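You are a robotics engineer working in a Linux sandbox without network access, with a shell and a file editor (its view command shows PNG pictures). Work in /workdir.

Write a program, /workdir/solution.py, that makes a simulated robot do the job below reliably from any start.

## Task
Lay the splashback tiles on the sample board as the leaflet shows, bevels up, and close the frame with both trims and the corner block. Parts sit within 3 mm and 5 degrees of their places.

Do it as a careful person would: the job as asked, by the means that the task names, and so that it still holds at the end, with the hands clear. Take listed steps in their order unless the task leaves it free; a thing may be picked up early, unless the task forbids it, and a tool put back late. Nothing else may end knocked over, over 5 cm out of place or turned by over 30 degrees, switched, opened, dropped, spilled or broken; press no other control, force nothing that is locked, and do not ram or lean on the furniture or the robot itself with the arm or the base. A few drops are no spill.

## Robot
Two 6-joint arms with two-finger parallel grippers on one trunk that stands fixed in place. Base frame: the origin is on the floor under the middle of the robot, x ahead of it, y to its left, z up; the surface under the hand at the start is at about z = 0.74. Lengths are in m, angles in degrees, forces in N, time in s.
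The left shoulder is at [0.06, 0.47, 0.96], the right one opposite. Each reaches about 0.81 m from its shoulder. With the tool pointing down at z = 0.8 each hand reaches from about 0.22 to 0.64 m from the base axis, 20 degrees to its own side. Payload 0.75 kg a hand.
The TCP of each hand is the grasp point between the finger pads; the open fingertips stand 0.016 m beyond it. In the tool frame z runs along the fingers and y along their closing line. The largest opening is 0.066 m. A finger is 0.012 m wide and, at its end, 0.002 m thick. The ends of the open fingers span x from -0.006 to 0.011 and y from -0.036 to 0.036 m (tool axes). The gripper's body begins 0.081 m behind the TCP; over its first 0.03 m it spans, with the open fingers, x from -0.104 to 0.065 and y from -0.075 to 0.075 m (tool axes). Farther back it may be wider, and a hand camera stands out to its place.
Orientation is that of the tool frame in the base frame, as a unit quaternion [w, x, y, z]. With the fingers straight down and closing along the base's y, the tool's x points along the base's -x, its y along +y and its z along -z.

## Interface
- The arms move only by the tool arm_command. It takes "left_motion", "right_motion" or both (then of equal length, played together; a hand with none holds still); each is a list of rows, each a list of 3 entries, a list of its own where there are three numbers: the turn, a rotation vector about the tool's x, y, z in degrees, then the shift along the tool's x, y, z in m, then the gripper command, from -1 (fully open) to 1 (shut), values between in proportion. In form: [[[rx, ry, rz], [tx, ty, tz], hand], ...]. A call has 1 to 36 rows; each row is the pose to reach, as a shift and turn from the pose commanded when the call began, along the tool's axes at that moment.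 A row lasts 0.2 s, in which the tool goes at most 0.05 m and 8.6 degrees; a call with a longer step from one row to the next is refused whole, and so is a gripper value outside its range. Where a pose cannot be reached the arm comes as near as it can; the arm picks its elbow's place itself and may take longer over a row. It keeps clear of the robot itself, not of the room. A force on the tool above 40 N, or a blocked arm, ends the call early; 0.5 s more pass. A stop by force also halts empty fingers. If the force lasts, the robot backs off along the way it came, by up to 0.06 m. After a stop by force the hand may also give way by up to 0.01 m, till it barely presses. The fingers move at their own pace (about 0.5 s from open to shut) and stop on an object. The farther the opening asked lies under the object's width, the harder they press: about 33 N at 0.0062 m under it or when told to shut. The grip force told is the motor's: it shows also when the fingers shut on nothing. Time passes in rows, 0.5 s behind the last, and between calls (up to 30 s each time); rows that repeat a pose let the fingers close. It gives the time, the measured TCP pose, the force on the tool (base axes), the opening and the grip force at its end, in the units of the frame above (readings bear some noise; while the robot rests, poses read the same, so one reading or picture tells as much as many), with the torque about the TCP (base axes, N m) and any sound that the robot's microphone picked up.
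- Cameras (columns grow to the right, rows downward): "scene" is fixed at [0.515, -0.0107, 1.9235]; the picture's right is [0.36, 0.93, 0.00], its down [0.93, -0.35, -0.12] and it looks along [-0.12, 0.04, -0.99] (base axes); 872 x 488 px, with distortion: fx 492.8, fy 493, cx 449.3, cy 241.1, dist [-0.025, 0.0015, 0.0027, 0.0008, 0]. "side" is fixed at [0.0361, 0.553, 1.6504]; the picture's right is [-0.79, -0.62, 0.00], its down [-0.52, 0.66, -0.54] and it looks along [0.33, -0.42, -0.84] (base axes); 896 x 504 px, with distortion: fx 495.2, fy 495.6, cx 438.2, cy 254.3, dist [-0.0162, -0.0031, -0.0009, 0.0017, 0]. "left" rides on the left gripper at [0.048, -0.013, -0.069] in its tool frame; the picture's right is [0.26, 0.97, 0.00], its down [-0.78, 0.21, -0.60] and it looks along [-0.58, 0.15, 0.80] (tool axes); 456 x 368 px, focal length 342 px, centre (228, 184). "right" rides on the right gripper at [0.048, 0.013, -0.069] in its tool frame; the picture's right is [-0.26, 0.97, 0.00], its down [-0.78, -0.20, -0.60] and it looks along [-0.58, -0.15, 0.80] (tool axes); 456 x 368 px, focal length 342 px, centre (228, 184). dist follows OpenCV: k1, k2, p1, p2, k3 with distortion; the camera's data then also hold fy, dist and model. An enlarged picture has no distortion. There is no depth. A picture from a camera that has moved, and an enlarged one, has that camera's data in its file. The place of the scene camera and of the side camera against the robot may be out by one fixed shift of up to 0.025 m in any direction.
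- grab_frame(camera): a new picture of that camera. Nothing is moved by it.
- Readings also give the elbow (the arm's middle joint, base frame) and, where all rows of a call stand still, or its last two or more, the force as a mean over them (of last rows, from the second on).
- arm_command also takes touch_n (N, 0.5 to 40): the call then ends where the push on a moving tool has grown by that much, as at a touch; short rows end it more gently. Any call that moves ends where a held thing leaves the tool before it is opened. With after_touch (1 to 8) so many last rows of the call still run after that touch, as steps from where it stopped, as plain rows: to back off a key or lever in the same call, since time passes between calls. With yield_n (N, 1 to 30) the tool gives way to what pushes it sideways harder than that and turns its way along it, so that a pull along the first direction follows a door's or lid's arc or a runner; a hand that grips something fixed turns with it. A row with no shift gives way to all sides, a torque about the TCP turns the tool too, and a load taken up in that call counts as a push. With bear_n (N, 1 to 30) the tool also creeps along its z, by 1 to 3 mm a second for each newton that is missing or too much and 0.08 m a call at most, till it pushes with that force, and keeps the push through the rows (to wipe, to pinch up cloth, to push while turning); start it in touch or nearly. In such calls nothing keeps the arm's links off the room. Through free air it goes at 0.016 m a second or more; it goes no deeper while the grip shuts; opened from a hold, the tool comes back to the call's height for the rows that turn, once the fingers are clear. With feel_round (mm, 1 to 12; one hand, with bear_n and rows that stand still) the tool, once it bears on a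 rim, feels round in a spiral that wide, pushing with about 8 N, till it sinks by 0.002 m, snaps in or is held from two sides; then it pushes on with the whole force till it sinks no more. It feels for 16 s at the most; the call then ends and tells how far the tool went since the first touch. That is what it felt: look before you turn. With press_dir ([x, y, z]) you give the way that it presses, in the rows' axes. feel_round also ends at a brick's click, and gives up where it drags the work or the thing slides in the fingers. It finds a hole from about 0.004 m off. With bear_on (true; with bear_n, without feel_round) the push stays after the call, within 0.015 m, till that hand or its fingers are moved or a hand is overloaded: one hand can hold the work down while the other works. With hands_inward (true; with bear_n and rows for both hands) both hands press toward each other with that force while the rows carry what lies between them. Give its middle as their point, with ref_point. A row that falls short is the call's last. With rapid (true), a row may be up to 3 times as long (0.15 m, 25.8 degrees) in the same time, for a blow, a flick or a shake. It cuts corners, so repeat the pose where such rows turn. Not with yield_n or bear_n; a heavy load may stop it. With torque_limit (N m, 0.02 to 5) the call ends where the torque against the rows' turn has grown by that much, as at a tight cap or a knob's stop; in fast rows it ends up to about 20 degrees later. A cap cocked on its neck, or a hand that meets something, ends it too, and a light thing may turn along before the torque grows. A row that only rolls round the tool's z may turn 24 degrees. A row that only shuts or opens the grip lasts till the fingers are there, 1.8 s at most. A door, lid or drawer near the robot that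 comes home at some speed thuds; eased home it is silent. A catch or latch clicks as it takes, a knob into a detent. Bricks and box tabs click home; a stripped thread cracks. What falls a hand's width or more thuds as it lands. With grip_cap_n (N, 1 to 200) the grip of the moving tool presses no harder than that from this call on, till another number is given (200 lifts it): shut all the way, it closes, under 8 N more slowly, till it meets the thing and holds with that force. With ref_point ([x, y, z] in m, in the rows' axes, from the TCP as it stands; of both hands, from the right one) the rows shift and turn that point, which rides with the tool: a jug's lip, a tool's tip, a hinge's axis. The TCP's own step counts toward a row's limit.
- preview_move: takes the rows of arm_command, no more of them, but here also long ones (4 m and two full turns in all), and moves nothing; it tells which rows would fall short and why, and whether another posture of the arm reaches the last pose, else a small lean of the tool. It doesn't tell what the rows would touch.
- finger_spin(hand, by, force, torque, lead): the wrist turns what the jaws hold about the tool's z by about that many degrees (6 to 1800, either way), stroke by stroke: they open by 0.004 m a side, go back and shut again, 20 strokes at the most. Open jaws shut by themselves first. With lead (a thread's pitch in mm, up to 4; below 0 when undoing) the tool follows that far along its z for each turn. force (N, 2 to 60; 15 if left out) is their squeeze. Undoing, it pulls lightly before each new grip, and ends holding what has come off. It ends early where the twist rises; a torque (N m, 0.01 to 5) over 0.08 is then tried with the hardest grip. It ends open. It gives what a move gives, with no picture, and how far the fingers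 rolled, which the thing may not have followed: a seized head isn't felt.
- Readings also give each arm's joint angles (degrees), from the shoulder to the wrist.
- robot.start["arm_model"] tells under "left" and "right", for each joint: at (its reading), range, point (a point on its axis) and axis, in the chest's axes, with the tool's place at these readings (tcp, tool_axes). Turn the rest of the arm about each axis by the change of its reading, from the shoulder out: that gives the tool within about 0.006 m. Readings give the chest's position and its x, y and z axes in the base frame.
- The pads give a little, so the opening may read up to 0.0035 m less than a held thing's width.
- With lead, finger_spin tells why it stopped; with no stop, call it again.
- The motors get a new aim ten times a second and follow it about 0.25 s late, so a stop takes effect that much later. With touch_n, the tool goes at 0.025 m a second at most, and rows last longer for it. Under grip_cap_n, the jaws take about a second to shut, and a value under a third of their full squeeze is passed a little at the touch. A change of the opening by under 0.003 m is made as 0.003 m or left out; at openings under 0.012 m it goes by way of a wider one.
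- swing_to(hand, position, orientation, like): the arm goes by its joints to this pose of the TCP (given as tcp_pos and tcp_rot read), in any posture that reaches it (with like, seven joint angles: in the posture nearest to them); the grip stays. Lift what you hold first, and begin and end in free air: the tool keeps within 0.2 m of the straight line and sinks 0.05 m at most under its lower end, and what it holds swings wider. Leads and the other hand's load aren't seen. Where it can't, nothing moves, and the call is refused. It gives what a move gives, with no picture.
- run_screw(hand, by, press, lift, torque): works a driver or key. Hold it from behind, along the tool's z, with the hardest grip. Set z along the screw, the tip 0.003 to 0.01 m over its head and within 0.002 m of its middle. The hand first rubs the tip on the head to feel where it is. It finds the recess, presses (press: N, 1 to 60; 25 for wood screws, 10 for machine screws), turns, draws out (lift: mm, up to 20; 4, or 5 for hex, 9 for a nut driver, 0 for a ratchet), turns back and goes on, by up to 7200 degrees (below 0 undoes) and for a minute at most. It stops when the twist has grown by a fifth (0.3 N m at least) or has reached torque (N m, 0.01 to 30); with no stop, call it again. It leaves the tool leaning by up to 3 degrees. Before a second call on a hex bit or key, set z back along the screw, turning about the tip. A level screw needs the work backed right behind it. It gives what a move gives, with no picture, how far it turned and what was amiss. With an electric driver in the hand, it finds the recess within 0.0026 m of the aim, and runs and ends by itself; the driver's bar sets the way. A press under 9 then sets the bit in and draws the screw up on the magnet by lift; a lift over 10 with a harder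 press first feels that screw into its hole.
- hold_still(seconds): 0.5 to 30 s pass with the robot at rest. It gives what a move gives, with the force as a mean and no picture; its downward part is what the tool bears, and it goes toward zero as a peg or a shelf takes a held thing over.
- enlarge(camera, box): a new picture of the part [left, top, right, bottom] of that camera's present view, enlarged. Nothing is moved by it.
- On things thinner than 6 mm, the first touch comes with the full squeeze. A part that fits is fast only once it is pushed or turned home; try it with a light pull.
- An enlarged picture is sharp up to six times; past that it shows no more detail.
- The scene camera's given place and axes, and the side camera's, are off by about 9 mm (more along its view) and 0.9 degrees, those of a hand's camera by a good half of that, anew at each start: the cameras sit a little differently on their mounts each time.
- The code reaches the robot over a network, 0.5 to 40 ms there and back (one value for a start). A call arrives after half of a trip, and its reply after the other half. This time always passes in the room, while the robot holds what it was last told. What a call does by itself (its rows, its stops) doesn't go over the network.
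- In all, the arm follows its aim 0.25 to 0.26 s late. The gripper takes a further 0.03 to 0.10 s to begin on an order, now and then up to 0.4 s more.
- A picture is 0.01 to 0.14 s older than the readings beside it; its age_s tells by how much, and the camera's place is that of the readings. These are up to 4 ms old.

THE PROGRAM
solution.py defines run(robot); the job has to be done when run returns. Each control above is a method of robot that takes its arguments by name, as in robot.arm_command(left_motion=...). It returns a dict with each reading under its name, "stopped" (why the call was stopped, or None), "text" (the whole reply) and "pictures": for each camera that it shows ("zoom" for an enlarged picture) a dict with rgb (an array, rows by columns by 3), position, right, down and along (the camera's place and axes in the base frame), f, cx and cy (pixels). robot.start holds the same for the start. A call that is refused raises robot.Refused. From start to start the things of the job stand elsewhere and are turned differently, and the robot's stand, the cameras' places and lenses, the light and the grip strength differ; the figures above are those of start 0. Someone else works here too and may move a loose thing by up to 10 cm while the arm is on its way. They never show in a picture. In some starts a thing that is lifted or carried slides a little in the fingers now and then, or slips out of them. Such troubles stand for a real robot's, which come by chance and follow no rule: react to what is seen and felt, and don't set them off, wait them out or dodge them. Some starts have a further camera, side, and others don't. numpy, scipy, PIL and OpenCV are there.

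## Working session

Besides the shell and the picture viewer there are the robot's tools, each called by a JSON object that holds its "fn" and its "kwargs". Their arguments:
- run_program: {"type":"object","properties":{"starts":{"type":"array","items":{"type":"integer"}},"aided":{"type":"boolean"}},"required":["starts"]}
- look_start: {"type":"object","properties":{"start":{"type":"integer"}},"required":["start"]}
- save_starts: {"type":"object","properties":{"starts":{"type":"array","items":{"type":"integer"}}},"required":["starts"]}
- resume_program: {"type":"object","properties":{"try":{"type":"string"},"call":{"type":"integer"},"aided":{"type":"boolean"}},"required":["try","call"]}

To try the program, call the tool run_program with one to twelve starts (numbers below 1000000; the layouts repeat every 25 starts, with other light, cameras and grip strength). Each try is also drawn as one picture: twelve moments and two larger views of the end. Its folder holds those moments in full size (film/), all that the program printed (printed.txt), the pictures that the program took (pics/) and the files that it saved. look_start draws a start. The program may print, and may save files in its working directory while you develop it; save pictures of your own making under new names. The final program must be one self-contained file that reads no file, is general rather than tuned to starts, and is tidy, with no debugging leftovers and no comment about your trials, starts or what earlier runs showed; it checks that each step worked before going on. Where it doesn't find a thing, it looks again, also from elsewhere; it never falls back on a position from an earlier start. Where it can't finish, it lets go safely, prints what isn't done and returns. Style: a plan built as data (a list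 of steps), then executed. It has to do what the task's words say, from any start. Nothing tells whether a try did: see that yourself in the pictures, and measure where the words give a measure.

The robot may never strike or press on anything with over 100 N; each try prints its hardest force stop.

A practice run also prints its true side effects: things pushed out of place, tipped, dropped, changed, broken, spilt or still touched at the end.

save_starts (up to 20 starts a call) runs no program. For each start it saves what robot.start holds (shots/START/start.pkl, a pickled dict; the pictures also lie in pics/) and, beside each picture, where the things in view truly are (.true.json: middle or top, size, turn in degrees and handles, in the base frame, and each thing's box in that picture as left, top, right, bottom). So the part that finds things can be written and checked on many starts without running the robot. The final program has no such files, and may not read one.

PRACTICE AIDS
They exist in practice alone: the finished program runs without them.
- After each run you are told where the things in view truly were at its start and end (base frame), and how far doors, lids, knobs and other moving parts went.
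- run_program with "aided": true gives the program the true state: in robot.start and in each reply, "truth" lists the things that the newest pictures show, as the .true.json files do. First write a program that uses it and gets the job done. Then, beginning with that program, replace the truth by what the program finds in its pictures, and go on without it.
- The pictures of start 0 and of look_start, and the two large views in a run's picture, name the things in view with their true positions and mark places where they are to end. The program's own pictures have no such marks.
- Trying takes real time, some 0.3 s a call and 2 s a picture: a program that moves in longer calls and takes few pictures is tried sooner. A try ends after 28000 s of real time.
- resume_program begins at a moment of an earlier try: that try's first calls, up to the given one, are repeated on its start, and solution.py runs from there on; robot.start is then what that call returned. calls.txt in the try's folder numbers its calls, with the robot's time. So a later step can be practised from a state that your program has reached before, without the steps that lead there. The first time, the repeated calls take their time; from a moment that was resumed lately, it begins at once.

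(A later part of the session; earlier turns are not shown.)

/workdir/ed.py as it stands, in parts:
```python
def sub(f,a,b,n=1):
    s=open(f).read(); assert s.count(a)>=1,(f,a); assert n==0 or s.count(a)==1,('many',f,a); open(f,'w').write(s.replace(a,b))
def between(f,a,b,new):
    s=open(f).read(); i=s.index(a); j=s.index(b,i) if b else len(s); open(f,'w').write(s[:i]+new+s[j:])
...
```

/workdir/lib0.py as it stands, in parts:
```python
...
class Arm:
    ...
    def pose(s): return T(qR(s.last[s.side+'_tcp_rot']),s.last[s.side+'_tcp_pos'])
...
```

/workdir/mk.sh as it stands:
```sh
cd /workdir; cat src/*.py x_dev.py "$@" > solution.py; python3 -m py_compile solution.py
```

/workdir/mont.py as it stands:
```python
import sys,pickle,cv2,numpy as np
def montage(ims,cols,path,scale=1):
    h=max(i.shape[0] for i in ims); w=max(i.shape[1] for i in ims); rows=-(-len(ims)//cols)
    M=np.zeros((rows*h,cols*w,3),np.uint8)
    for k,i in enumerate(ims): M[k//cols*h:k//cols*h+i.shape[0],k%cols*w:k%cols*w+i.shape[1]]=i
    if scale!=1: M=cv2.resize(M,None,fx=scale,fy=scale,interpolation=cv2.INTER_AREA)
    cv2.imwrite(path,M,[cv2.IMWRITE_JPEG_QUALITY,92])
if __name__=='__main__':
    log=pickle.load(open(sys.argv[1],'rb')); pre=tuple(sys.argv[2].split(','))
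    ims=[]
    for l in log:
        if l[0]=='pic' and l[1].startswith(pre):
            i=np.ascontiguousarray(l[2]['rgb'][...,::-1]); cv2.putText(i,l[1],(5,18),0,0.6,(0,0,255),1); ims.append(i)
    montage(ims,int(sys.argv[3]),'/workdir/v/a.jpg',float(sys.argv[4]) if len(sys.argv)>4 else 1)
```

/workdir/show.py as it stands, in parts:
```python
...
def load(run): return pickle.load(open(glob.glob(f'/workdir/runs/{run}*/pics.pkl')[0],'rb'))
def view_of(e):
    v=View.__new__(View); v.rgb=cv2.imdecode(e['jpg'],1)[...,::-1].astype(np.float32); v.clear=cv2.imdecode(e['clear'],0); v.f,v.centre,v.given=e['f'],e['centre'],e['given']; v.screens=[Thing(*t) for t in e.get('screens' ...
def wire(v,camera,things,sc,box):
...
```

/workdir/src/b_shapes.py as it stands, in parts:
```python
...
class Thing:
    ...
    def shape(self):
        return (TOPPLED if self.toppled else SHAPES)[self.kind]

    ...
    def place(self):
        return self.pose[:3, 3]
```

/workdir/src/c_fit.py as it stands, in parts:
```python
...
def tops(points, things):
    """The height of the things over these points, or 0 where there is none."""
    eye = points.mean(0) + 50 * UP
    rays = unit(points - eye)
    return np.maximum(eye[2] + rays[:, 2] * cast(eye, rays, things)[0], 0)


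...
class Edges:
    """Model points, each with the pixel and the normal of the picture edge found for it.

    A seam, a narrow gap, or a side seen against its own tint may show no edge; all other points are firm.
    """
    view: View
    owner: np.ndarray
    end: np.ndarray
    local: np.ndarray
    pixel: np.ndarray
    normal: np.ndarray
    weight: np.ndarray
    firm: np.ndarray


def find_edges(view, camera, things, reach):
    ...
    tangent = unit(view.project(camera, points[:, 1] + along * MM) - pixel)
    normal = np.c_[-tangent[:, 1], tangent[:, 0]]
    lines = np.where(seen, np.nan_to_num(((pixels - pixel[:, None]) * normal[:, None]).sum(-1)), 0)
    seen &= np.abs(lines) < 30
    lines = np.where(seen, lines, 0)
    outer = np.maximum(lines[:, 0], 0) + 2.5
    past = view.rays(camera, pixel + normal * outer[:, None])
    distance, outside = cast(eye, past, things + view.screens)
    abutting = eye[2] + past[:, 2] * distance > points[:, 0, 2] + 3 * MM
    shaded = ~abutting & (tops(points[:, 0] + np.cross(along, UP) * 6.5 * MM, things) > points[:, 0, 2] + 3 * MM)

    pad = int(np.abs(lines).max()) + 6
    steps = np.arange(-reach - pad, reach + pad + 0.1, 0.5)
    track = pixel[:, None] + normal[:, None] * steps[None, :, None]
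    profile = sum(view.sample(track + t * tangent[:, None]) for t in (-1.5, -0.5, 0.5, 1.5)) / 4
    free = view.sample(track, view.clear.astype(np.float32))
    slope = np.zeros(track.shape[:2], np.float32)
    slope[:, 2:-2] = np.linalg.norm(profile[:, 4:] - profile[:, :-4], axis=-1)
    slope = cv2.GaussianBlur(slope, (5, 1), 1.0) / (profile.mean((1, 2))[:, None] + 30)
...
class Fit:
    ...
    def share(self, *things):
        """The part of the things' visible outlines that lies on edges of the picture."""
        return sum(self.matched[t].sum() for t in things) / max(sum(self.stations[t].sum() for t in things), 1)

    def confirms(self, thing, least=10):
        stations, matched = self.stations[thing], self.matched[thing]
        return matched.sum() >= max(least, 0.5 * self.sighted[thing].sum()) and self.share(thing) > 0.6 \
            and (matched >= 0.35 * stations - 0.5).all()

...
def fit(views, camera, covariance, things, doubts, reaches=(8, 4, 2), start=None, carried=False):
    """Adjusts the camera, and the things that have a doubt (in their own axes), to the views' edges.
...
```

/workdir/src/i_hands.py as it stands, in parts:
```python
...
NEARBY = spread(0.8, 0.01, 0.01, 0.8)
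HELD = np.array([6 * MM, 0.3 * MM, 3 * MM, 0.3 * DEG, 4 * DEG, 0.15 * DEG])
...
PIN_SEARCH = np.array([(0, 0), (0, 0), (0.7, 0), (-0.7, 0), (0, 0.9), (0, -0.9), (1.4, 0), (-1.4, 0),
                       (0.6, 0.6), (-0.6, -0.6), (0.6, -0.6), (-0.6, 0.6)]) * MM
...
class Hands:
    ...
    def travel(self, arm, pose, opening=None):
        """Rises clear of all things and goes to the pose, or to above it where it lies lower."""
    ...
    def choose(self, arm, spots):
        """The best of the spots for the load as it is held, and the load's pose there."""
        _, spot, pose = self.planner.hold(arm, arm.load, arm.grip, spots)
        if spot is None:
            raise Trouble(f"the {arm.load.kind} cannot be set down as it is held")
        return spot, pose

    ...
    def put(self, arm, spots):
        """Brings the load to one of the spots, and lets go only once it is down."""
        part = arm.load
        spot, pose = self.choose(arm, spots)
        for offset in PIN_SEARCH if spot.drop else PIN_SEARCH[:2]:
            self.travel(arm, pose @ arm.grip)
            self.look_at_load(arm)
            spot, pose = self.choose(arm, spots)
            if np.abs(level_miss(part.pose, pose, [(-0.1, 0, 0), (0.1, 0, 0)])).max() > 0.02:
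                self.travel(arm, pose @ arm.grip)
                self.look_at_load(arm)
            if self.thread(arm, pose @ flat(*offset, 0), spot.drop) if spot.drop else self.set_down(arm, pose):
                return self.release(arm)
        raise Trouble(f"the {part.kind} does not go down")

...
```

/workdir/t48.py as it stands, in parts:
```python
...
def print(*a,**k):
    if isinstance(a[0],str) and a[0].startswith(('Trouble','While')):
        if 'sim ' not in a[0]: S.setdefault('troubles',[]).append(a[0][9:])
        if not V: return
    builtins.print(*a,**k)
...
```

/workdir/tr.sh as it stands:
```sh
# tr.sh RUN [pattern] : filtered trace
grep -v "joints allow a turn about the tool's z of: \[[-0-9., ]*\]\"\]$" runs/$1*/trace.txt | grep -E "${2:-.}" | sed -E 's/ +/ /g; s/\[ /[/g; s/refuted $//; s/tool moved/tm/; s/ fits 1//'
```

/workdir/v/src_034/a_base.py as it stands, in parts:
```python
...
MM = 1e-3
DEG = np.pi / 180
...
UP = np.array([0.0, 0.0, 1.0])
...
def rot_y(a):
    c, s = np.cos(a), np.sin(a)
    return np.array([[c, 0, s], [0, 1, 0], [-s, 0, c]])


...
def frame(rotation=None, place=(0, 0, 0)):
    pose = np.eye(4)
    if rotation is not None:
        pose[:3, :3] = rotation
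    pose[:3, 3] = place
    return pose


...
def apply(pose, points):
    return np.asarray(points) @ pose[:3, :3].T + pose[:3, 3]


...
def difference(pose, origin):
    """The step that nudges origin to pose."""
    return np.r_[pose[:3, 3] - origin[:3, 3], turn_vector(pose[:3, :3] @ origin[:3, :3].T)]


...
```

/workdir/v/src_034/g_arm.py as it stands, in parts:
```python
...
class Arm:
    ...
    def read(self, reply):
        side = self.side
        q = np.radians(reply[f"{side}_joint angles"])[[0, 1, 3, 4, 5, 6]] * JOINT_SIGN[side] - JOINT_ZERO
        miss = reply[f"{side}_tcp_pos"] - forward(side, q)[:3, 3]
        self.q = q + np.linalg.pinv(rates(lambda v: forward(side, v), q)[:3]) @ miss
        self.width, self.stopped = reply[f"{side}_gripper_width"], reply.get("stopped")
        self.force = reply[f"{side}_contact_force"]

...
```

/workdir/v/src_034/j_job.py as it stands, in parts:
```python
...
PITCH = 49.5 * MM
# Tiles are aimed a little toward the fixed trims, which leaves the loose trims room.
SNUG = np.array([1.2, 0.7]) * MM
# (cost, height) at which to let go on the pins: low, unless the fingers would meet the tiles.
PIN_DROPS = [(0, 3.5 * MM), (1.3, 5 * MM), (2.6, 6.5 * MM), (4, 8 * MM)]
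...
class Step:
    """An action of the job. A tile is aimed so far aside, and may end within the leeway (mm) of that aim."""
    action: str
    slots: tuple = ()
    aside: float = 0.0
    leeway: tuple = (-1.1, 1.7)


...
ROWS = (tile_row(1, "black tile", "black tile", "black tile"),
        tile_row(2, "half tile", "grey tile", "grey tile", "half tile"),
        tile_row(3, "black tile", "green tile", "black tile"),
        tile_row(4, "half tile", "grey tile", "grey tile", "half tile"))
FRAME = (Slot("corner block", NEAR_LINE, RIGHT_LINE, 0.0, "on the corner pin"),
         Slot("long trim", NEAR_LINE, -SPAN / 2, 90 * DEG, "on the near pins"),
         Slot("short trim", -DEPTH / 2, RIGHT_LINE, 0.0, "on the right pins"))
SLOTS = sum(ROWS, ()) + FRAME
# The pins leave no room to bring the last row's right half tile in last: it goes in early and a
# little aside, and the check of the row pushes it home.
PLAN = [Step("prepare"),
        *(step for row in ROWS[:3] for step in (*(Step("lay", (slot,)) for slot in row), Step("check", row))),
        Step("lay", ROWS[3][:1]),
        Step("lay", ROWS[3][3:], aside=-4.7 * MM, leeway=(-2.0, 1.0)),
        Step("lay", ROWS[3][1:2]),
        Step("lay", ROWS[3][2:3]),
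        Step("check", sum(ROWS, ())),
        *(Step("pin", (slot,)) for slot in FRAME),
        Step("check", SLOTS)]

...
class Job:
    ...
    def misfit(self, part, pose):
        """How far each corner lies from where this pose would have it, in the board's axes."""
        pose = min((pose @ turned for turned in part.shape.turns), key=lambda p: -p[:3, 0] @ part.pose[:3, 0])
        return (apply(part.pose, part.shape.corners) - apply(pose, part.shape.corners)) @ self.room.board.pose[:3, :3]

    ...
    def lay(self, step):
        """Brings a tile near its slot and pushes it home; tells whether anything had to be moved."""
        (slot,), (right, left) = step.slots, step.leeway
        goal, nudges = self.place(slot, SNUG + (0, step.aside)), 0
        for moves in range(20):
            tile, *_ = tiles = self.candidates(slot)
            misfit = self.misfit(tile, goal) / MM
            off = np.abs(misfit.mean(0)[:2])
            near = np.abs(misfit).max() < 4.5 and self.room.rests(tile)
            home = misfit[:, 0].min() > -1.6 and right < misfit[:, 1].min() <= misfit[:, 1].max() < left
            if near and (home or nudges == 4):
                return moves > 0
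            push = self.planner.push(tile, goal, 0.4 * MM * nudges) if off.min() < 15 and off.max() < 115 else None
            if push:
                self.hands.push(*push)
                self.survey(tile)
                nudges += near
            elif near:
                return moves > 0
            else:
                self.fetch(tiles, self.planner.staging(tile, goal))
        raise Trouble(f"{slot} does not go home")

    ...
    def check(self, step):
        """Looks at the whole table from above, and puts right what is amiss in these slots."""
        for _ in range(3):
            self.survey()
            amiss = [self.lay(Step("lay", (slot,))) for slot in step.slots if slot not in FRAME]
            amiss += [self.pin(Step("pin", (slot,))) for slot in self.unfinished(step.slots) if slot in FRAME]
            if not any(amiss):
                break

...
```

```bash
cd /workdir && bash tr.sh 035_start171 | awk '$2>=1040 && $2<=1076' | cut -c1-250 | grep -v "TEXT" | head -50; echo ...; bash tr.sh 035_start171 | awk '$2>=1088 && $2<=1160' | cut -c1-220 | grep -E "TEXT|CARRY|take|thread|survey|bear_on|set_f|PRINT|follow" | head -40
```

```text
1806.0 1040 look#256 True share 0.91 of 99 tm [-0.3 0.8 -0. ] [0. 0. 0.] corner block [2. 15.] [2. 15.] vs guess [-0.2 0.7 0. -0.1 -0.4 0. ] b(-205.9 -304.2 30.7 | 0.2 -1.0 -0.2) slot[1.1 1.6 19.1] max 19.2 
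1806.9 1041 settle x1 [-0.7 0.2] -> [-0.5 0.2]
1808.4 1042 follow: slot[0.1 -0.8 9.1] max 9.2 b(-206.9 -306.6 20.7 | -0.3 -0.5 0.3) F [-0.4 -0.2 2.8]
1809.3 1043 follow: slot[1.1 -0. 3.5] max 3.5 b(-205.9 -305.8 15.1 | -0.1 -0.3 0.1) F [-4.5 -4.5 2.6]
1809.3 1043 glide: miss [1.1 0. -0. ] rot [-0.1 -0.3 0.1] F [-4.5 -4.5 2.6]
1810.2 1044 follow: slot[1.1 0.2 3.5] max 3.5 b(-205.9 -305.6 15.1 | -0.1 -0.3 0.1) F [4.3 2.9 -0.6]
1810.2 1044 glide: miss [0. 0.2 -0. ] rot [0. -0. 0.] F [4.3 2.9 -0.6]
1810.2 1045 look#257 True share 0.96 of 85 tm [-0.1 0.2 0. ] [-0. 0. -0.] corner block [2. 15.] [2. 15.] vs guess [-0.1 0.2 -0. -0. -0.2 -0. ] b(-206.0 -305.4 15.1 | -0.1 -0.5 0.1) slot[1. 0.4 3.5] max 3.5 
1810.2 1045 thread: drop 3.5 True
1811.4 1046 set_fingers: asked 22.5 width 22.3 force 0.1
1817.6 1050 survey: pics to #258; 17 parts, missing []; laid: 0:0.4,-0.1/-0.0 1:0.5,0.3/-0.0 2:0.4,0.7/-0.0 3:1.0,-0.2/-0.2 4:1.0,0.0/-0.1 5:1.0,0.5/0.0 6:0.9,0.0/-0.1 7:1.4,0.3/0.2 8:1.5,-0.2/0.0 9:1.4,0.1/0.1 10:1.5,1.0/0.2 11:2.0,-0.3/0.0 12:1.7,0
1817.6 1050 BEAR_ON right at [450.8 -165.3 780.7] shift [0. -0. 0.] tilt 0
1826.9 1052 look#259 True share 0.99 of 442 tm [-1.1 0.3 0.1] [0.1 0. 0.1] 
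1828.3 1053 set_fingers: asked 0.0 width 0.0 force 25.7
1828.3 1053 settle x0 [1. 1.9] -> [1. 1.9]
1829.5 1054 glide: miss [-0.4 0.3 -0.5] rot [0. -0.1 0.2] F [1.1 -0.2 3.2]
1834.3 1056 bear_on: height 0.1
1834.3 1056 DO ('pin', ['the long trim on the near pins'])
1834.3 1056 CARRY right long trim [368.3 -30.8 740. ] cost 1.8 tilt 12 off 0 spots 4
1838.1 1058 look#260 True share 0.96 of 401 tm [1.5 -0.6 0. ] [-0.1 0. -0.2] long trim [129. 11.] [130. 11.] vs guess [0.5 0. -0. -0. 0. 0. ] b(-286.1 -169.3 -0.0 | -0.0 -0.0 91.3) slot[-79.1 -20.4 -11.6] max 82.5 
1838.1 1058 TAKE 
1839.6 1060 look#261 True share 0.91 of 169 tm [-0.3 0.1 0.4] [0.1 0. 0. ] long trim [105. 11.] [115. 11.] vs guess [0.1 -0.2 -0. -0. 0. -0.2] b(-286.0 -169.5 -0.0 | -0.0 -0.0 91.1) slot[-79. -20.6 -11.6] max 82.0 
1839.6 1060 settle x0 [-0.6 -0.3] -> [-0.6 -0.3]
1841.0 1061 glide: miss [-0.1 -0.1 -0.7] rot [-0.2 -0.1 0.3] F [1.4 0.6 1.8]
1841.0 1061 descend: miss [-0.1 -0.1 -0.7] rot [-0.2 -0.1 0.3] F [1.4 0.6 1.8]
1842.1 1062 set_fingers: asked 7.0 width 14.9 force 29.5
1842.1 1062 take: width 14.9 miss [0.4 0.1 -0.8] rot [-0.1 -0.2 -0.1] F [-0.1 0.8 5.4]
1842.1 1062 PUT 
1845.5 1063 follow: slot[-1.2 0.1 27. ] max 27.2 b(-208.2 -148.8 38.6 | -0.1 0.1 90.1) F [-9.9 -10.6 0.9]
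1845.5 1064 look#262 True share 0.98 of 150 tm [-0.2 0.2 -0.5] [0. -0. 0.1] long trim [37. 0.] [39. 0.] vs guess [-0. 0. -0.9 0.2 -0.1 -0. ] b(-208.2 -148.8 37.7 | -0.2 -0.1 90.1) slot[-1.2 0.1 26.1] max 26.4 
1846.5 1065 follow: slot[3.4 4.5 19.4] max 21.6 b(-203.6 -144.4 31.0 | -0.8 -0.8 90.0) F [3.7 4.5 1. ]
1846.5 1065 glide: miss [2. 2.9 0.1] rot [0.3 -0.4 -0. ] F [3.7 4.5 1. ]
1846.5 1066 look#263 True share 0.97 of 142 tm [-0.2 -0. -0. ] [0. -0. 0.] long trim [37. 0.] [39. 0.] vs guess [-0.2 -0.2 0.4 0.1 -0.1 -0.1] b(-203.9 -144.7 31.4 | -0.8 -0.9 90.0) slot[3.1 4.2 19.8] max 22.3 
1846.5 1067 hole#264 [-0.2 0. ]
1846.5 1068 hole#265 [-0.5 0.2]
1846.5 1068 refine: slot[3. 4.1 19.8] max 22.3
1848.1 1070 settle x2 [1.7 2.5 1.4 2.5] -> [-0.4 0.2 -0. 0.2]
1849.7 1071 follow: slot[0.2 0.2 12. ] max 12.2 b(-206.8 -148.7 23.6 | 0.2 0.1 89.9) F [-8.5 -9.1 6.2]
1851.2 1072 follow: slot[0.4 0.3 11.8] max 12.0 b(-206.6 -148.6 23.4 | 0.2 -0.1 89.8) F [3.2 1.5 12.2]
1851.2 1072 thread: drop 5.0 False
1852.9 1073 follow: slot[0.2 0.8 27.8] max 28.2 b(-206.8 -148.1 39.4 | -0.1 -0.2 90.0) F [13.8 13. -3.8]
1852.9 1074 look#266 True share 0.97 of 153 tm [0. -0. -0.1] [0. -0. 0.] long trim [36. 0.] [40. 0.] vs guess [0.1 -0.1 -0.1 0.9 -0.2 -0. ] b(-206.6 -148.2 39.3 | -0.2 -1.1 90.1) slot[0.4 0.7 27.7] max 30.5 
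1853.9 1075 follow: slot[0.3 1.1 19.1] max 20.7 b(-206.7 -147.8 30.7 | -0.2 -0.6 90.0) F [-9.8 -9.8 0.6]
1853.9 1075 glide: miss [-1. -0.4 -0.1] rot [0.1 0.2 -0. ] F [-9.8 -9.8 0.6]
1853.9 1076 look#267 True share 0.96 of 135 tm [0.2 0. -0.1] [-0. -0. 0.] long trim [36. 0.] [41. 0.] vs guess [0.3 -0.3 -0.3 -0.2 -0.1 -0. ] b(-206.5 -148.1 30.4 | -0.2 -0.4 90.0) slot[0.5 0.8 18.8] max 19.9 
...
1868.3 1088 thread: drop 5.0 False
1870.8 1089 follow: slot[-13.9 -13.3 8. ] max 16.4 b(-220.9 -162.2 19.6 | 2.9 3.1 90.0) F [2.5 3. 5.8]
1870.8 1090 PRINT Trouble: the long trim cannot be set down as it is held.
1872.0 1091 follow: slot[-20.9 -20.9 24.4] max 32.4 b(-227.9 -169.8 36.0 | 4.3 2.9 89.9) F [-1.8 -1.9 -3. ]
1877.0 1093 follow: slot[-84.1 -18.6 27.4] max 84.2 b(-291.1 -167.5 39.0 | 0.1 -0.0 90.1) F [7.4 9.5 -3.8]
1879.1 1094 follow: slot[-84.7 -18.3 -11.6] max 85.3 b(-291.7 -167.2 -0.0 | 0.3 -0.1 90.2) F [-1.5 -1.5 7.1]
1880.6 1095 set_fingers: asked 23.0 width 22.9 force 0.1
1887.4 1107 survey: pics to #280; 17 parts, missing []; laid: 0:0.7,0.1/-0.0 1:0.7,0.3/-0.0 2:0.6,0.8/-0.1 3:1.2,-0.2/0.0 4:1.2,0.1/0.0 5:1.1,0.7/-0.1 6:1.1,0.1/0.0 7:1.5,0.1/0.0 8:1.7,-0.3/0.0 9:1.5,0.1/-0.0 10:1.6,1.0/
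1887.4 1107 CARRY right long trim [363.3 -28.1 740. ] cost 1.7 tilt 12 off 0 spots 4
1905.0 1113 set_fingers: asked 7.0 width 14.9 force 29.8
1905.0 1113 take: width 14.9 miss [0.1 0.2 -1.6] rot [0.3 -0. 0.2] F [1.3 0.6 6.6]
1908.4 1114 follow: slot[-0.2 -1.1 25.8] max 25.9 b(-207.2 -150.0 37.4 | -0.1 0.0 90.1) F [-9.6 -10.8 1.7]
1909.4 1116 follow: slot[1.8 2.4 18.6] max 20.3 b(-205.2 -146.5 30.2 | -0.5 -0.6 90.0) F [-9.3 -9.8 1.1]
1912.6 1122 follow: slot[-0.8 -1.2 5.2] max 5.8 b(-207.8 -150.1 16.8 | 0.2 0.2 90.0) F [4.3 5.7 1.7]
1913.5 1123 follow: slot[0.3 -0.1 3.3] max 3.5 b(-206.7 -149.0 14.9 | 0.1 0.1 90.0) F [-8.1 -7.9 2.7]
1914.4 1124 follow: slot[0.3 -0.1 3.3] max 3.6 b(-206.7 -149.0 14.9 | 0.1 0.1 90.0) F [0.4 -0.2 -1.1]
1914.4 1125 thread: drop 5.0 True
1915.8 1126 set_fingers: asked 23.0 width 22.9 force 0.1
1923.2 1130 survey: pics to #288; 17 parts, missing []; laid: 0:0.5,0.2/-0.1 1:0.5,0.3/0.0 2:0.5,0.8/0.0 3:1.1,-0.1/0.1 4:1.0,0.1/-0.0 5:1.0,0.8/0.0 6:1.0,0.1/0.1 7:1.5,-0.2/-0.0 8:1.6,-0.2/-0.0 9:1.4,0.2/0.0 10:1.4,1.0/
1930.2 1133 set_fingers: asked 0.0 width 0.0 force 26.4
1935.9 1136 bear_on: height 0.1
1947.8 1141 set_fingers: asked 0.0 width 0.0 force 23.6
1953.6 1144 bear_on: height 0.2
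1953.6 1144 CARRY right short trim [761.6 -367.4 740. ] cost 3.8 tilt 43 off 0 spots 4
1969.5 1152 set_fingers: asked 7.0 width 14.9 force 26.2
1969.5 1152 take: width 14.9 miss [1. 1.6 0.3] rot [0.3 -0.1 -0.2] F [-13.2 -2. 2.5]
1976.1 1153 follow: slot[-2.4 1.8 25.1] max 25.7 b(-101.9 -304.0 36.7 | 0.1 0.4 0.1) F [1.1 2.2 1.4]
1977.1 1155 follow: slot[1. 3.5 18.8] max 19.5 b(-98.5 -302.3 30.4 | 0.6 -0.3 -0.0) F [-5.5 -3.5 3.1]
1979.8 1160 follow: slot[-0.6 -1.4 6.7] max 7.4 b(-100.1 -307.2 18.3 | 0.3 0.4 0.1) F [-0.8 -0.6 2.4]
```

```bash
cd /workdir && python3 show.py 035_start162 83r 83 && python3 -c "
import cv2; im=cv2.imread('/workdir/v/a.jpg'); cv2.imwrite('/workdir/v/a.jpg', cv2.resize(im,None,fx=0.75,fy=0.75,interpolation=cv2.INTER_AREA))"; bash tr.sh 035_start162 | awk '$2>=250 && $2<=285' | cut -c1-230 | grep -E "CARRY|take|look|survey|set_down|PRINT" | head -20
```

```text
 415.7 263 survey: pics to #92; 17 parts, missing []; laid: 0:1.1,0.7/-0.1 1:0.4,-0.1/-0.1 2:0.3,0.4/-0.1
 415.7 263 CARRY left half tile [425. 31.4 751.6] cost 0.7 tilt 0 off 0 spots 73
 424.1 265 look#93 True share 0.98 of 277 tm [0.7 0.3 -0.7] [0.1 0. 0. ] half tile [26. 26.] [26. 26.] vs guess [0.6 -0.1 0. -0. -0. -0.1] b(-87.1 -161.2 11.6 | 0.0 -0.0 -0.2) slot[-12.4 111.4 -0. ] max 111.5 
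 425.6 267 look#94 True share 0.97 of 225 tm [0.2 -0. 0.1] [0. 0. -0.] half tile [26. 26.] [26. 26.] vs guess [0.2 0.2 -0. -0. 0. 0.1] b(-86.9 -161.1 11.6 | 0.0 -0.0 -0.1) slot[-12.1 111.6 -0. ] max 111.6 
 428.3 269 take: width 47.8 miss [-0.7 0.6 -0.6] rot [0.1 0. -0. ] F [-4.3 4.3 3.5]
 431.5 271 look#95 True share 0.98 of 223 tm [-0.4 -0.4 -0.2] [-0. 0. 0.1] half tile [12. 26.] [13. 26.] vs guess [-1.4 -0.3 0.4 0. 0.3 0.2] b(-78.0 -37.8 40.7 | 0.1 0.0 0.1) slot[-3.2 -12.6 29.1] max 29.2 
 434.2 273 set_down: True
 441.6 278 survey: pics to #96; 17 parts, missing []; laid: 0:0.1,0.3/0.1 1:0.4,-0.0/-0.0 2:0.3,0.5/-0.1 3:-1.4,-13.0/-0.1
 447.0 280 look#97 True share 0.97 of 372 tm [0.5 0.3 -0.1] [0. -0.1 0. ] 
```

View /workdir/v/a.jpg

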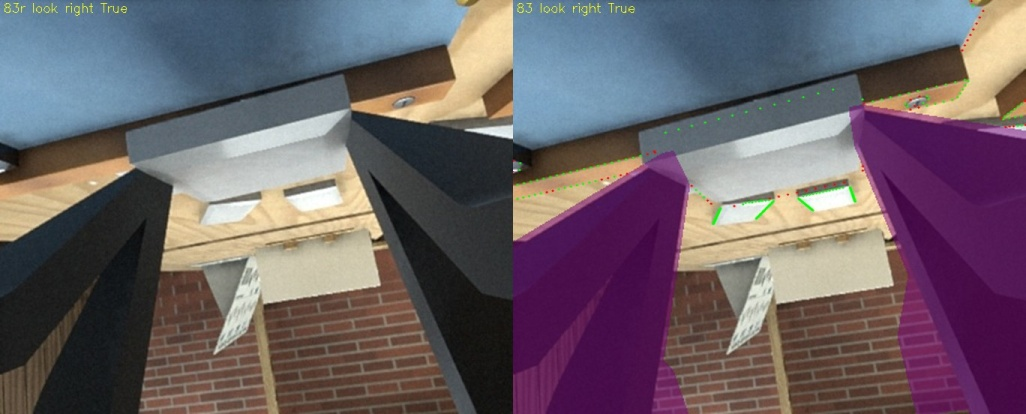

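```bash
cd /workdir && cat > t64.py <<'EOF'
from show import *
L=load('035_start162'); e=L[83]; v=view_of(e)
things=[Thing(*t) for t in e['before']]
part=things[-1]; print(part.kind, np.degrees(Rotation.from_matrix(part.pose[:3,:3]).as_euler('xyz')))
ims=[]
for s in (0,-10,10):
    ts=[Thing(*t) for t in e['before']]; p=ts[-1]; p.pose=p.pose@frame(rot_y(s*DEG))
    print(s,np.degrees(Rotation.from_matrix(p.pose[:3,:3]).as_euler('xyz')).round(1))
    doubt=HELD*(1,1,1,1,min(p.shape.size[0]/0.05,1),1)
    d={**dict.fromkeys(ts[1:-1],NEARBY),p:doubt}
    p0=p.pose.copy()
    f=fit([v],e['camera0'],e['covariance'],ts,d,(14,8,4,2,2),e['camera0'],True)
    print('  ',f.matched[p],f.stations[p],f.sighted[p],f.confirms(p,6),(difference(p.pose,p0)/np.r_[[MM]*3,[DEG]*3]).round(1))
    ims.append(wire(v,f.camera,[p],2,(90,40,340,220)))
cv2.imwrite('v/a.jpg',np.hstack(ims))
EOF
python3 t64.py
```

```text
half tile [ -0.61 -10.19  90.65]
0 [ -0.6 -10.2  90.6]
   [ 3. 16.] [ 7. 18.] [ 9. 26.] True [ 0.  -1.5 -1.2  0.3 -0.1  0. ]
-10 [ -0.6 -20.2  90.8]
   [ 4. 18.] [11. 22.] [12. 26.] True [-0.  -1.2 -1.7 -3.1  0.  -0. ]
10 [-0.6 -0.2 90.5]
   [6. 5.] [ 7. 12.] [ 7. 12.] False [ 0.  -3.   0.1  0.7 -0.1  0. ]
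```

View /workdir/v/a.jpg

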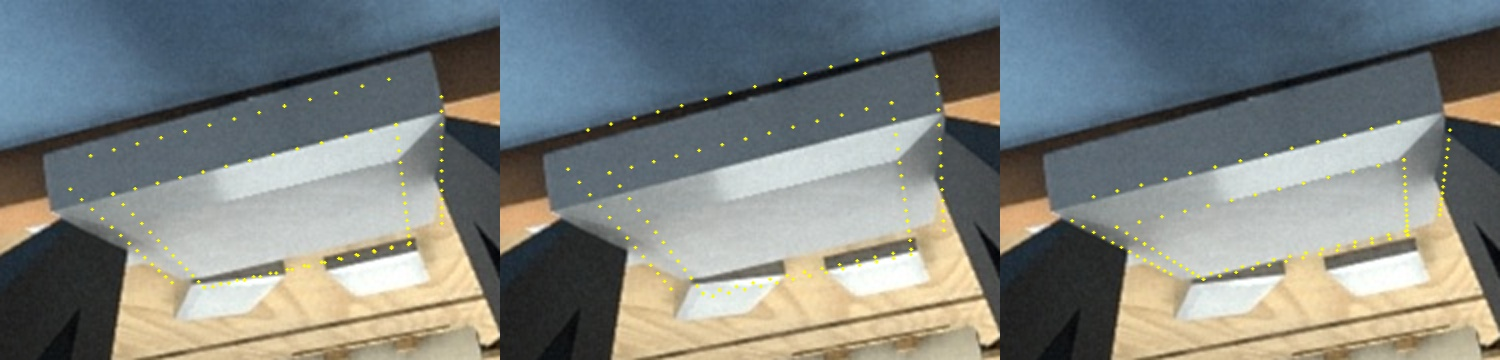

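```bash
cd /workdir && rm -rf v/src_035 && cp -r src v/src_035 && cat ed.py devlib.py | head -60 && cat > e5.py <<'EOF'
from ed import *
sub(C, '''    abutting = eye[2] + past[:, 2] * distance > points[:, 0, 2] + 3 * MM
    shaded = ~abutting & (tops(points[:, 0] + np.cross(along, UP) * 6.5 * MM, things) > points[:, 0, 2] + 3 * MM)
''', '''    behind = eye + past * (np.minimum(distance, 5) + 0.5 * MM)[:, None]
    abutting = np.isfinite(distance) & (behind[:, 2] > points[:, 0, 2] + 3 * MM)
    gap = tops(points[:, 0] + np.cross(along, UP) * 6.5 * MM, things) > points[:, 0, 2] + 3 * MM
    shaded = ~abutting & (gap | np.isfinite(distance) & (tops(behind, things) > behind[:, 2] + MM))
''')
sub(C, "A seam, a narrow gap, or a side seen against its own tint may show no edge; all other points are firm.",
       "A seam, a narrow gap, or a side seen against its own tint or a shaded wall may show no edge; the rest is firm.")
sub(H, '''        part = arm.load
        spot, pose = self.choose(arm, spots)
        for offset in PIN_SEARCH if spot.drop else PIN_SEARCH[:2]:
            self.travel(arm, pose @ arm.grip)
''', '''        part = arm.load
        for offset in PIN_SEARCH if spots[0].drop else PIN_SEARCH[:2]:
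            _, pose = self.choose(arm, spots)
            self.travel(arm, pose @ arm.grip)
''')
sub(J, '''# Tiles are aimed a little toward the fixed trims, which leaves the loose trims room.
SNUG = np.array([1.2, 0.7]) * MM
''', '')
sub(J, '''    """An action of the job. A tile is aimed so far aside, and may end within the leeway (mm) of that aim."""
    action: str
    slots: tuple = ()
    aside: float = 0.0
    leeway: tuple = (-1.1, 1.7)
''', '''    """An action of the job, with where a tile is aimed and how far sideways it may end, in mm from its slot.

    The aim lies a little toward the fixed trims, which leaves the loose trims room.
    """
    action: str
    slots: tuple = ()
    aim: tuple = (1.2, 0.7)
    leeway: tuple = (-0.4, 2.4)
''')
sub(J, '''# little aside, and the check of the row pushes it home.
''', '''# little aside, and the check of the row pushes it home, short of closing all the joints before it.
''')
sub(J, 'Step("lay", ROWS[3][3:], aside=-4.7 * MM, leeway=(-2.0, 1.0)),', 'Step("lay", ROWS[3][3:], aim=(0.8, -4.0), leeway=(-6.0, -3.0)),')
sub(J, 'Step("check", sum(ROWS, ())),', 'Step("check", sum(ROWS, ()), aim=(0.8, 0.4)),')
sub(J, 'Step("check", SLOTS)]', 'Step("check", SLOTS, aim=(0.8, 0.4))]')
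sub(J, 'goal, nudges = self.place(slot, SNUG + (0, step.aside)), 0', 'goal, nudges = self.place(slot, np.multiply(step.aim, MM)), 0')
sub(J, '''            off = np.abs(misfit.mean(0)[:2])
''', '''            off, (xs, ys) = np.abs(misfit.mean(0)[:2]), (misfit[:, :2] + step.aim).T
''')
sub(J, "home = misfit[:, 0].min() > -1.6 and right < misfit[:, 1].min() <= misfit[:, 1].max() < left", "home = xs.min() > -0.4 and right < ys.min() and ys.max() < left")
sub(J, '''amiss = [self.lay(Step("lay", (slot,))) for slot in step.slots if slot not in FRAME]''', '''amiss = [self.lay(Step("lay", (slot,), step.aim)) for slot in step.slots if slot not in FRAME]''')
EOF
python3 e5.py && bash mk.sh && python3 t64.py && awk 'length>120' src/*.py
```

```text
def sub(f,a,b,n=1):
    s=open(f).read(); assert s.count(a)>=1,(f,a); assert n==0 or s.count(a)==1,('many',f,a); open(f,'w').write(s.replace(a,b))
def between(f,a,b,new):
    s=open(f).read(); i=s.index(a); j=s.index(b,i) if b else len(s); open(f,'w').write(s[:i]+new+s[j:])
A,B,C,D1,R,E,K,G,P,H,J=['/workdir/src/'+n+'.py' for n in 'a_base b_shapes c_fit d1_find d2_room e_fingers f_kin g_arm h_plan i_hands j_job'.split()]
import glob,pickle,json,os
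for _f in sorted(glob.glob('/workdir/src/*.py')): exec(compile(open(_f).read(),_f,'exec'))
np.set_printoptions(precision=2,suppress=True,linewidth=170)
from mont import montage
def overlay(view,camera,things,reach=3,scale=1):
    im=np.ascontiguousarray(view.rgb[...,::-1]).astype(np.uint8)
    im[view.clear==0]=im[view.clear==0]//2+np.uint8([60,0,60])
    im=cv2.resize(im,None,fx=scale,fy=scale,interpolation=cv2.INTER_CUBIC)
    e=find_edges(view,camera,things,reach)
    if len(e.owner)==0: return im
    poses=np.array([t.pose for t in things]); P=np.einsum('nij,nj->ni',poses[e.owner,:3,:3],e.local)+poses[e.owner,:3,3]
    px=view.project(camera,P); miss=((px-e.pixel)*e.normal).sum(1)
    for p,m,w in zip(px,miss,e.weight):
        c=(0,255,0) if (w>0.15 and abs(m)<1.2) else (0,0,255)
        cv2.circle(im,tuple(np.int32(np.round(((p+0.5)*scale-0.5)*16)).tolist()),14,c,-1,cv2.LINE_AA,4)
    return im
def truth(s):
    th={}
    for f in glob.glob(f'/workdir/shots/{s%25}/pics/*.true.json'):
        for t in json.load(open(f))['things']: th[(t['name'],tuple(t['centre']))]=t
    return list(th.values())
class Fake:
    class Refused(Exception): pass
    def __init__(s,n): s.start=pickle.load(open(f'/workdir/shots/{n%25}/start.pkl','rb'))
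def restore(run,n):
    f=glob.glob(f'/workdir/runs/{run}*/state{n:04d}.pkl')[0]; J=Job(Fake(int(f.split('start')[1].split('/')[0])))
    R=J.room; R.camera,R.leaflet,R.front,th,arms=pickle.load(open(f,'rb')); th=[Thing(*t) for t in th]; R.board,R.parts=th[0],th[1:]; R.stale=False
    for a,s in zip(J.hands.arms,arms): a.mount,a.errors,a.doubt,a.edges,a.calibrated=s; a.busy=False
    return J
half tile [ -0.61 -10.19  90.65]
0 [ -0.6 -10.2  90.6]
   [ 3. 16.] [ 7. 18.] [ 9. 26.] True [ 0.  -1.5 -1.2  0.3 -0.1  0. ]
-10 [ -0.6 -20.2  90.8]
   [ 4. 19.] [ 9. 22.] [12. 26.] True [-0.  -1.2 -1.7 -3.1  0.  -0. ]
10 [-0.6 -0.2 90.5]
   [ 6. 12.] [ 7. 12.] [ 7. 12.] True [ 0.  -3.   0.1  0.7 -0.1  0. ]
```

```bash
cd /workdir && cat > e5.py <<'EOF'
from ed import *
between(C, "    behind = eye + past *", "\n    pad = int(", '''    abutting = eye[2] + past[:, 2] * distance > points[:, 0, 2] + 3 * MM
    narrow = tops(points[:, 0] + np.cross(along, UP) * 6.5 * MM, things) > points[:, 0, 2] + 3 * MM
    behind = eye + past * np.nan_to_num(distance + 0.5 * MM, posinf=0)[:, None]
    shaded = ~abutting & (narrow | (tops(behind, things) > behind[:, 2] + MM))
''')
EOF
python3 e5.py && bash mk.sh && python3 t64.py && cat > t65.py <<'EOF'
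# replay of logged hand looks with the old and the new edge finder: t65.py OLD_SRC run...
from show import *
import sys
old={}
for f in sorted(glob.glob(sys.argv[1]+'/*.py')): exec(compile(open(f).read(),f,'exec'),old)
def one(ns,e):
    v=view_of(e); T=ns['Thing']; v.screens=[T(*t) for t in e.get('screens',[])]
    ts=[T(*t) for t in e['before']]; p=ts[-1]
    carried=p.place[2]>0.7535 and abs(e['extra'][1]-p.shape.size[1])<4*MM
    doubt=HELD*(1,1,1,1,min(p.shape.size[0]/0.05,1),1) if carried else NEARBY
    f=ns['fit']([v],e['camera0'],e['covariance'],ts,{**dict.fromkeys(ts[1:-1],NEARBY),p:doubt},(14,8,4,2,2),e['camera0'],carried)
    return carried,f.confirms(p,6 if carried else 10),f.share(p),p.pose,f.camera,p
n=0; big=0
for run in sys.argv[2:]:
    L=load(run)
    for k,e in enumerate(L):
        if not e['tag'].startswith('look') or k<22: continue
        if e['tag'].endswith('True') and k%2: continue
        a,b=one(old,e),one(globals(),e); n+=1
        if a[5].kind=='board': continue
        d=np.abs(apply(a[3],a[5].shape.corners)-apply(b[3],a[5].shape.corners)).max()/MM; c=np.abs(a[4]-b[4])[:3,3].max()/MM
        if (a[0] and a[1]!=b[1]) or d>0.6 or c>0.6: print(run,k,e['tag'],a[5].kind,'carried' if a[0] else '',a[1],b[1],'share %.2f %.2f'%(a[2],b[2]),'part %.1f camera %.1f'%(d,c),flush=True)
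print(n,'looks')
EOF
(python3 t65.py v/src_035 035_start162 035_start171 035_start153 035_start169 034_start125 > v/r1.txt 2>&1 &) ; timeout 560 python3 t65.py v/src_035 035_start134 035_start135 035_start156 035_start173 034_start132 > v/r2.txt 2>&1; sleep 5; cat v/r1.txt v/r2.txt
```

```text
half tile [ -0.61 -10.19  90.65]
0 [ -0.6 -10.2  90.6]
   [ 3. 16.] [ 7. 18.] [ 9. 26.] True [ 0.  -1.5 -1.2  0.3 -0.1  0. ]
-10 [ -0.6 -20.2  90.8]
   [ 4. 19.] [ 9. 22.] [12. 26.] True [-0.  -1.2 -1.7 -3.1  0.  -0. ]
10 [-0.6 -0.2 90.5]
   [ 6. 12.] [ 7. 12.] [ 7. 12.] True [ 0.  -3.   0.1  0.7 -0.1  0. ]
035_start162 36 look left False black tile carried False True share 0.54 0.93 part 4.3 camera 0.0
035_start169 124 look right True green tile carried True True share 0.94 0.96 part 2.7 camera 0.1
298 looks
279 looks
```

```bash
cd /workdir && cat > t66.py <<'EOF'
import sys; sys.argv=[sys.argv[0],'v/src_035']
exec(open('t65.py').read().split("n=0; big=0")[0])
ims=[]
for run,k in (('035_start162',24),('035_start169',124)):
    e=load(run)[k]; v=view_of(e)
    for ns in (old,globals()):
        r=one(ns,e); print(run,k,r[1],round(r[2],2),(difference(r[3],e['before'][-1][1])/np.r_[[MM]*3,[DEG]*3]).round(1))
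        if ns is not old or k==124: ims.append(wire(v,r[4],[Thing(r[5].kind,r[3])],1,(0,0,456,368)))
cv2.imwrite('v/a.jpg',np.hstack(ims))
EOF
python3 t66.py
```

```text
035_start162 24 False 0.53 [ 1.  -5.4 -4.   2.   0.1  0. ]
035_start162 24 False 0.53 [ 1.  -5.4 -4.   2.   0.1  0. ]
035_start169 124 True 0.94 [ 0.2 -0.   0.2 -0.3 -0.1 -0. ]
035_start169 124 True 0.96 [ 0.4 -2.6  0.8  0.9 -0.1 -0.1]
```

View /workdir/v/a.jpg

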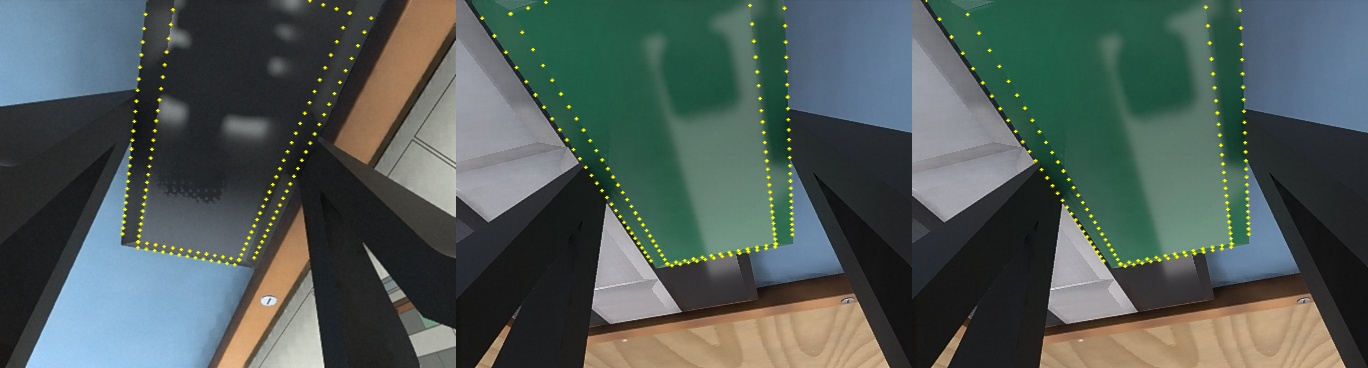

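```bash
cd /workdir && bash tr.sh 035_start169 | grep -B6 -A7 "look#124 " | cut -c1-330 | grep -v TEXT; sed -i "s/(('035_start162',24),('035_start169',124))/(('035_start162',36),)/" t66.py && python3 t66.py;  bash tr.sh 035_start162 | awk '$2>=100 && $2<=112' | cut -c1-260 | grep -E "look|survey|glide"
```

```text
 742.6 452 settle x0 [0. 1.5] -> [0. 1.5]
 744.2 453 glide: miss [0.4 1. -0.1] rot [-0. 0.1 -0.1] F [-0.3 0.5 2.2]
 744.2 453 descend: miss [0.4 1. -0.1] rot [-0. 0.1 -0.1] F [-0.3 0.5 2.2]
 745.4 454 set_fingers: asked 40.1 width 48.2 force 27.8
 745.4 454 take: width 48.2 miss [0.8 0.6 -0.5] rot [-0.1 -0. -0.3] F [0.2 0.1 3.8]
 745.4 454 PUT 
 750.5 456 look#124 True share 0.97 of 352 tm [0.6 -0.4 0. ] [-0. -0.1 -0. ] green tile [39. 13.] [41. 13.] vs guess [0.6 -0.2 -0.1 -0.4 -0. -0.1] b(-138.0 -152.3 36.2 | 0.5 0.6 90.1) slot[-13.7 -3.4 24.6] max 25.3 
 751.6 457 glide: miss [-0.4 -0.9 -0.4] rot [-0.1 0. 0.1] F [0.6 0.1 2.3]
 751.6 457 settle x0 [-0.3 -0.8 -0.5 -0.8] -> [-0.3 -0.8 -0.5 -0.8]
 753.0 458 glide: miss [0.6 0.6 1.8] rot [0.1 -0. -0.2] F [-3.4 -4. 5.6]
 753.0 458 set_down: True
 754.9 459 set_fingers: asked 56.1 width 56.2 force 0.1
 761.9 463 survey: pics to #125; 17 parts, missing []; laid: 0:0.9,0.6/0.0 1:0.8,0.3/0.0 2:0.6,0.4/-0.0 3:1.3,1.1/0.0 4:1.0,0.8/-0.3 5:1.1,1.5/-0.4 6:0.7,-0.0/-0.3 7:1.4,0.7/-0.2 8:-11.5,-2.8/0.2
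 761.9 463 PUSH right green tile shift [16.6 3.7 0. ] tilt 25 cost 0.2 expect slot[1.2 0.7 -0. ] max 1.2
035_start162 36 False 0.54 [-0.  -6.7 -2.4  0.9  0.1  0. ]
035_start162 36 True 0.93 [ 0.4 -2.4  0.3  0.7  0.1  0.1]
 156.0 100 glide: miss [1.2 0.7 1.3] rot [0. -0. 0.2] F [1.7 -1.9 2.5]
 165.3 104 look#48 True share 0.94 of 175 tm [-0.2 -0.4 0.2] [-0.2 0.1 -0.1] black tile [39. 13.] [42. 13.] vs guess [-0.2 -0.4 0.3 -0.5 0.1 -0.1] b(-42.0 -53.3 39.1 | 0.4 0.4 89.7) slot[-16.8 -3.4 27.5] max 28.0 
 166.4 105 glide: miss [-2. 1.6 -1.8] rot [0.2 0.4 -0.1] F [-1.4 1.5 1.5]
 170.1 109 glide: miss [0.2 -0. 2.1] rot [-0.1 -0.2 0. ] F [-1.9 2.5 6.7]
```

```bash
cd /workdir && cp v/src_035/c_fit.py src/c_fit.py && bash mk.sh && diff -r v/src_035 src | grep -c '^[<>]'; cat simr.sh; (timeout 560 bash simr.sh 500 507 2>&1 | cut -c1-200 | tail -20)
```

```text
31
# simr.sh FROM TO : randomised offline sims on two cores
seq $1 $2 | xargs -P2 -n5 timeout 3000 python3 t48.py >> v/simr.txt 2>&1
```

```bash
cd /workdir && tail -12 v/simr.txt | cut -c1-220
```

```text
498 OK t 27 {calls: 397, head: 6, carry: 18, maxcost: 3.2, push: 18, pushcost: 1.9, relay: 1, moved: 1}
493 OK t 26 {calls: 401, head: 3, carry: 17, maxcost: 4.7, push: 19, pushcost: 1.9, relay: 1}
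499 OK t 37 {calls: 412, head: 10, carry: 18, maxcost: 3.5, push: 18, pushcost: 1.8, relay: 1, drag: 2, moved: 1}
494 OK t 73 {calls: 479, head: 5, carry: 18, maxcost: 4.3, push: 25, pushcost: 1.8, relay: 2, moved: 2, drag: 2}
505 OK t 27 {calls: 404, head: 12, carry: 17, maxcost: 3.5, push: 19, pushcost: 1.9, relay: 1, offview: [(half tile, [-23.0, -169.0]), (grey tile, [17.0, -155.0]), (black tile, [17.0, -155.0])], moved: 1}
500 OK t 50 {calls: 420, head: 8, carry: 17, offview: [(black tile, [23.0, -169.0]), (half tile, [-27.0, -181.0]), (grey tile, [23.0, -169.0]), (grey tile, [-23.0, -169.0]), (black tile, [23.0, -169.0])], maxcost: 3.7, p
506 OK t 53 {calls: 519, head: 32, carry: 18, offview: [(black tile, [19.0, -156.0]), (grey tile, [23.0, -169.0]), (grey tile, [27.0, -181.0]), (black tile, [19.0, -156.0]), (green tile, [-23.0, -169.0])], maxcost: 5.7, 
501 OK t 36 {calls: 445, head: 12, carry: 17, maxcost: 4.5, push: 22, pushcost: 1.4, relay: 2, offview: [(half tile, [-27.0, -181.0]), (grey tile, [23.0, -169.0]), (grey tile, [17.0, -155.0]), (black tile, [19.0, -156.0]
507 OK t 27 {calls: 452, head: 21, carry: 18, maxcost: 4.4, push: 25, pushcost: 1.4, offview: [(black tile, [27.0, -181.0]), (grey tile, [19.0, -156.0]), (grey tile, [23.0, -169.0]), (half tile, [-19.0, -156.0]), (green 
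502 OK t 41 {calls: 443, head: 4, carry: 19, maxcost: 2.7, push: 17, pushcost: 1.6, relay: 6, offview: [(black tile, [19.0, -156.0]), (half tile, [-19.0, -156.0]), (black tile, [23.0, -169.0]), (black tile, [27.0, -181.0
503 OK t 66 {calls: 487, head: 29, carry: 17, offview: [(black tile, [23.0, -169.0]), (grey tile, [23.0, -169.0]), (short trim, [-23.0, -169.0])], maxcost: 3.8, push: 23, pushcost: 1.8, relay: 5, drag: 1}
504 OK t 38 {calls: 469, head: 7, carry: 19, offview: [(black tile, [-23.0, -169.0]), (half tile, [-19.0, -156.0]), (grey tile, [27.0, -181.0]), (black tile, [27.0, -181.0]), (grey tile, [23.0, -169.0]), (grey tile, [23.
```

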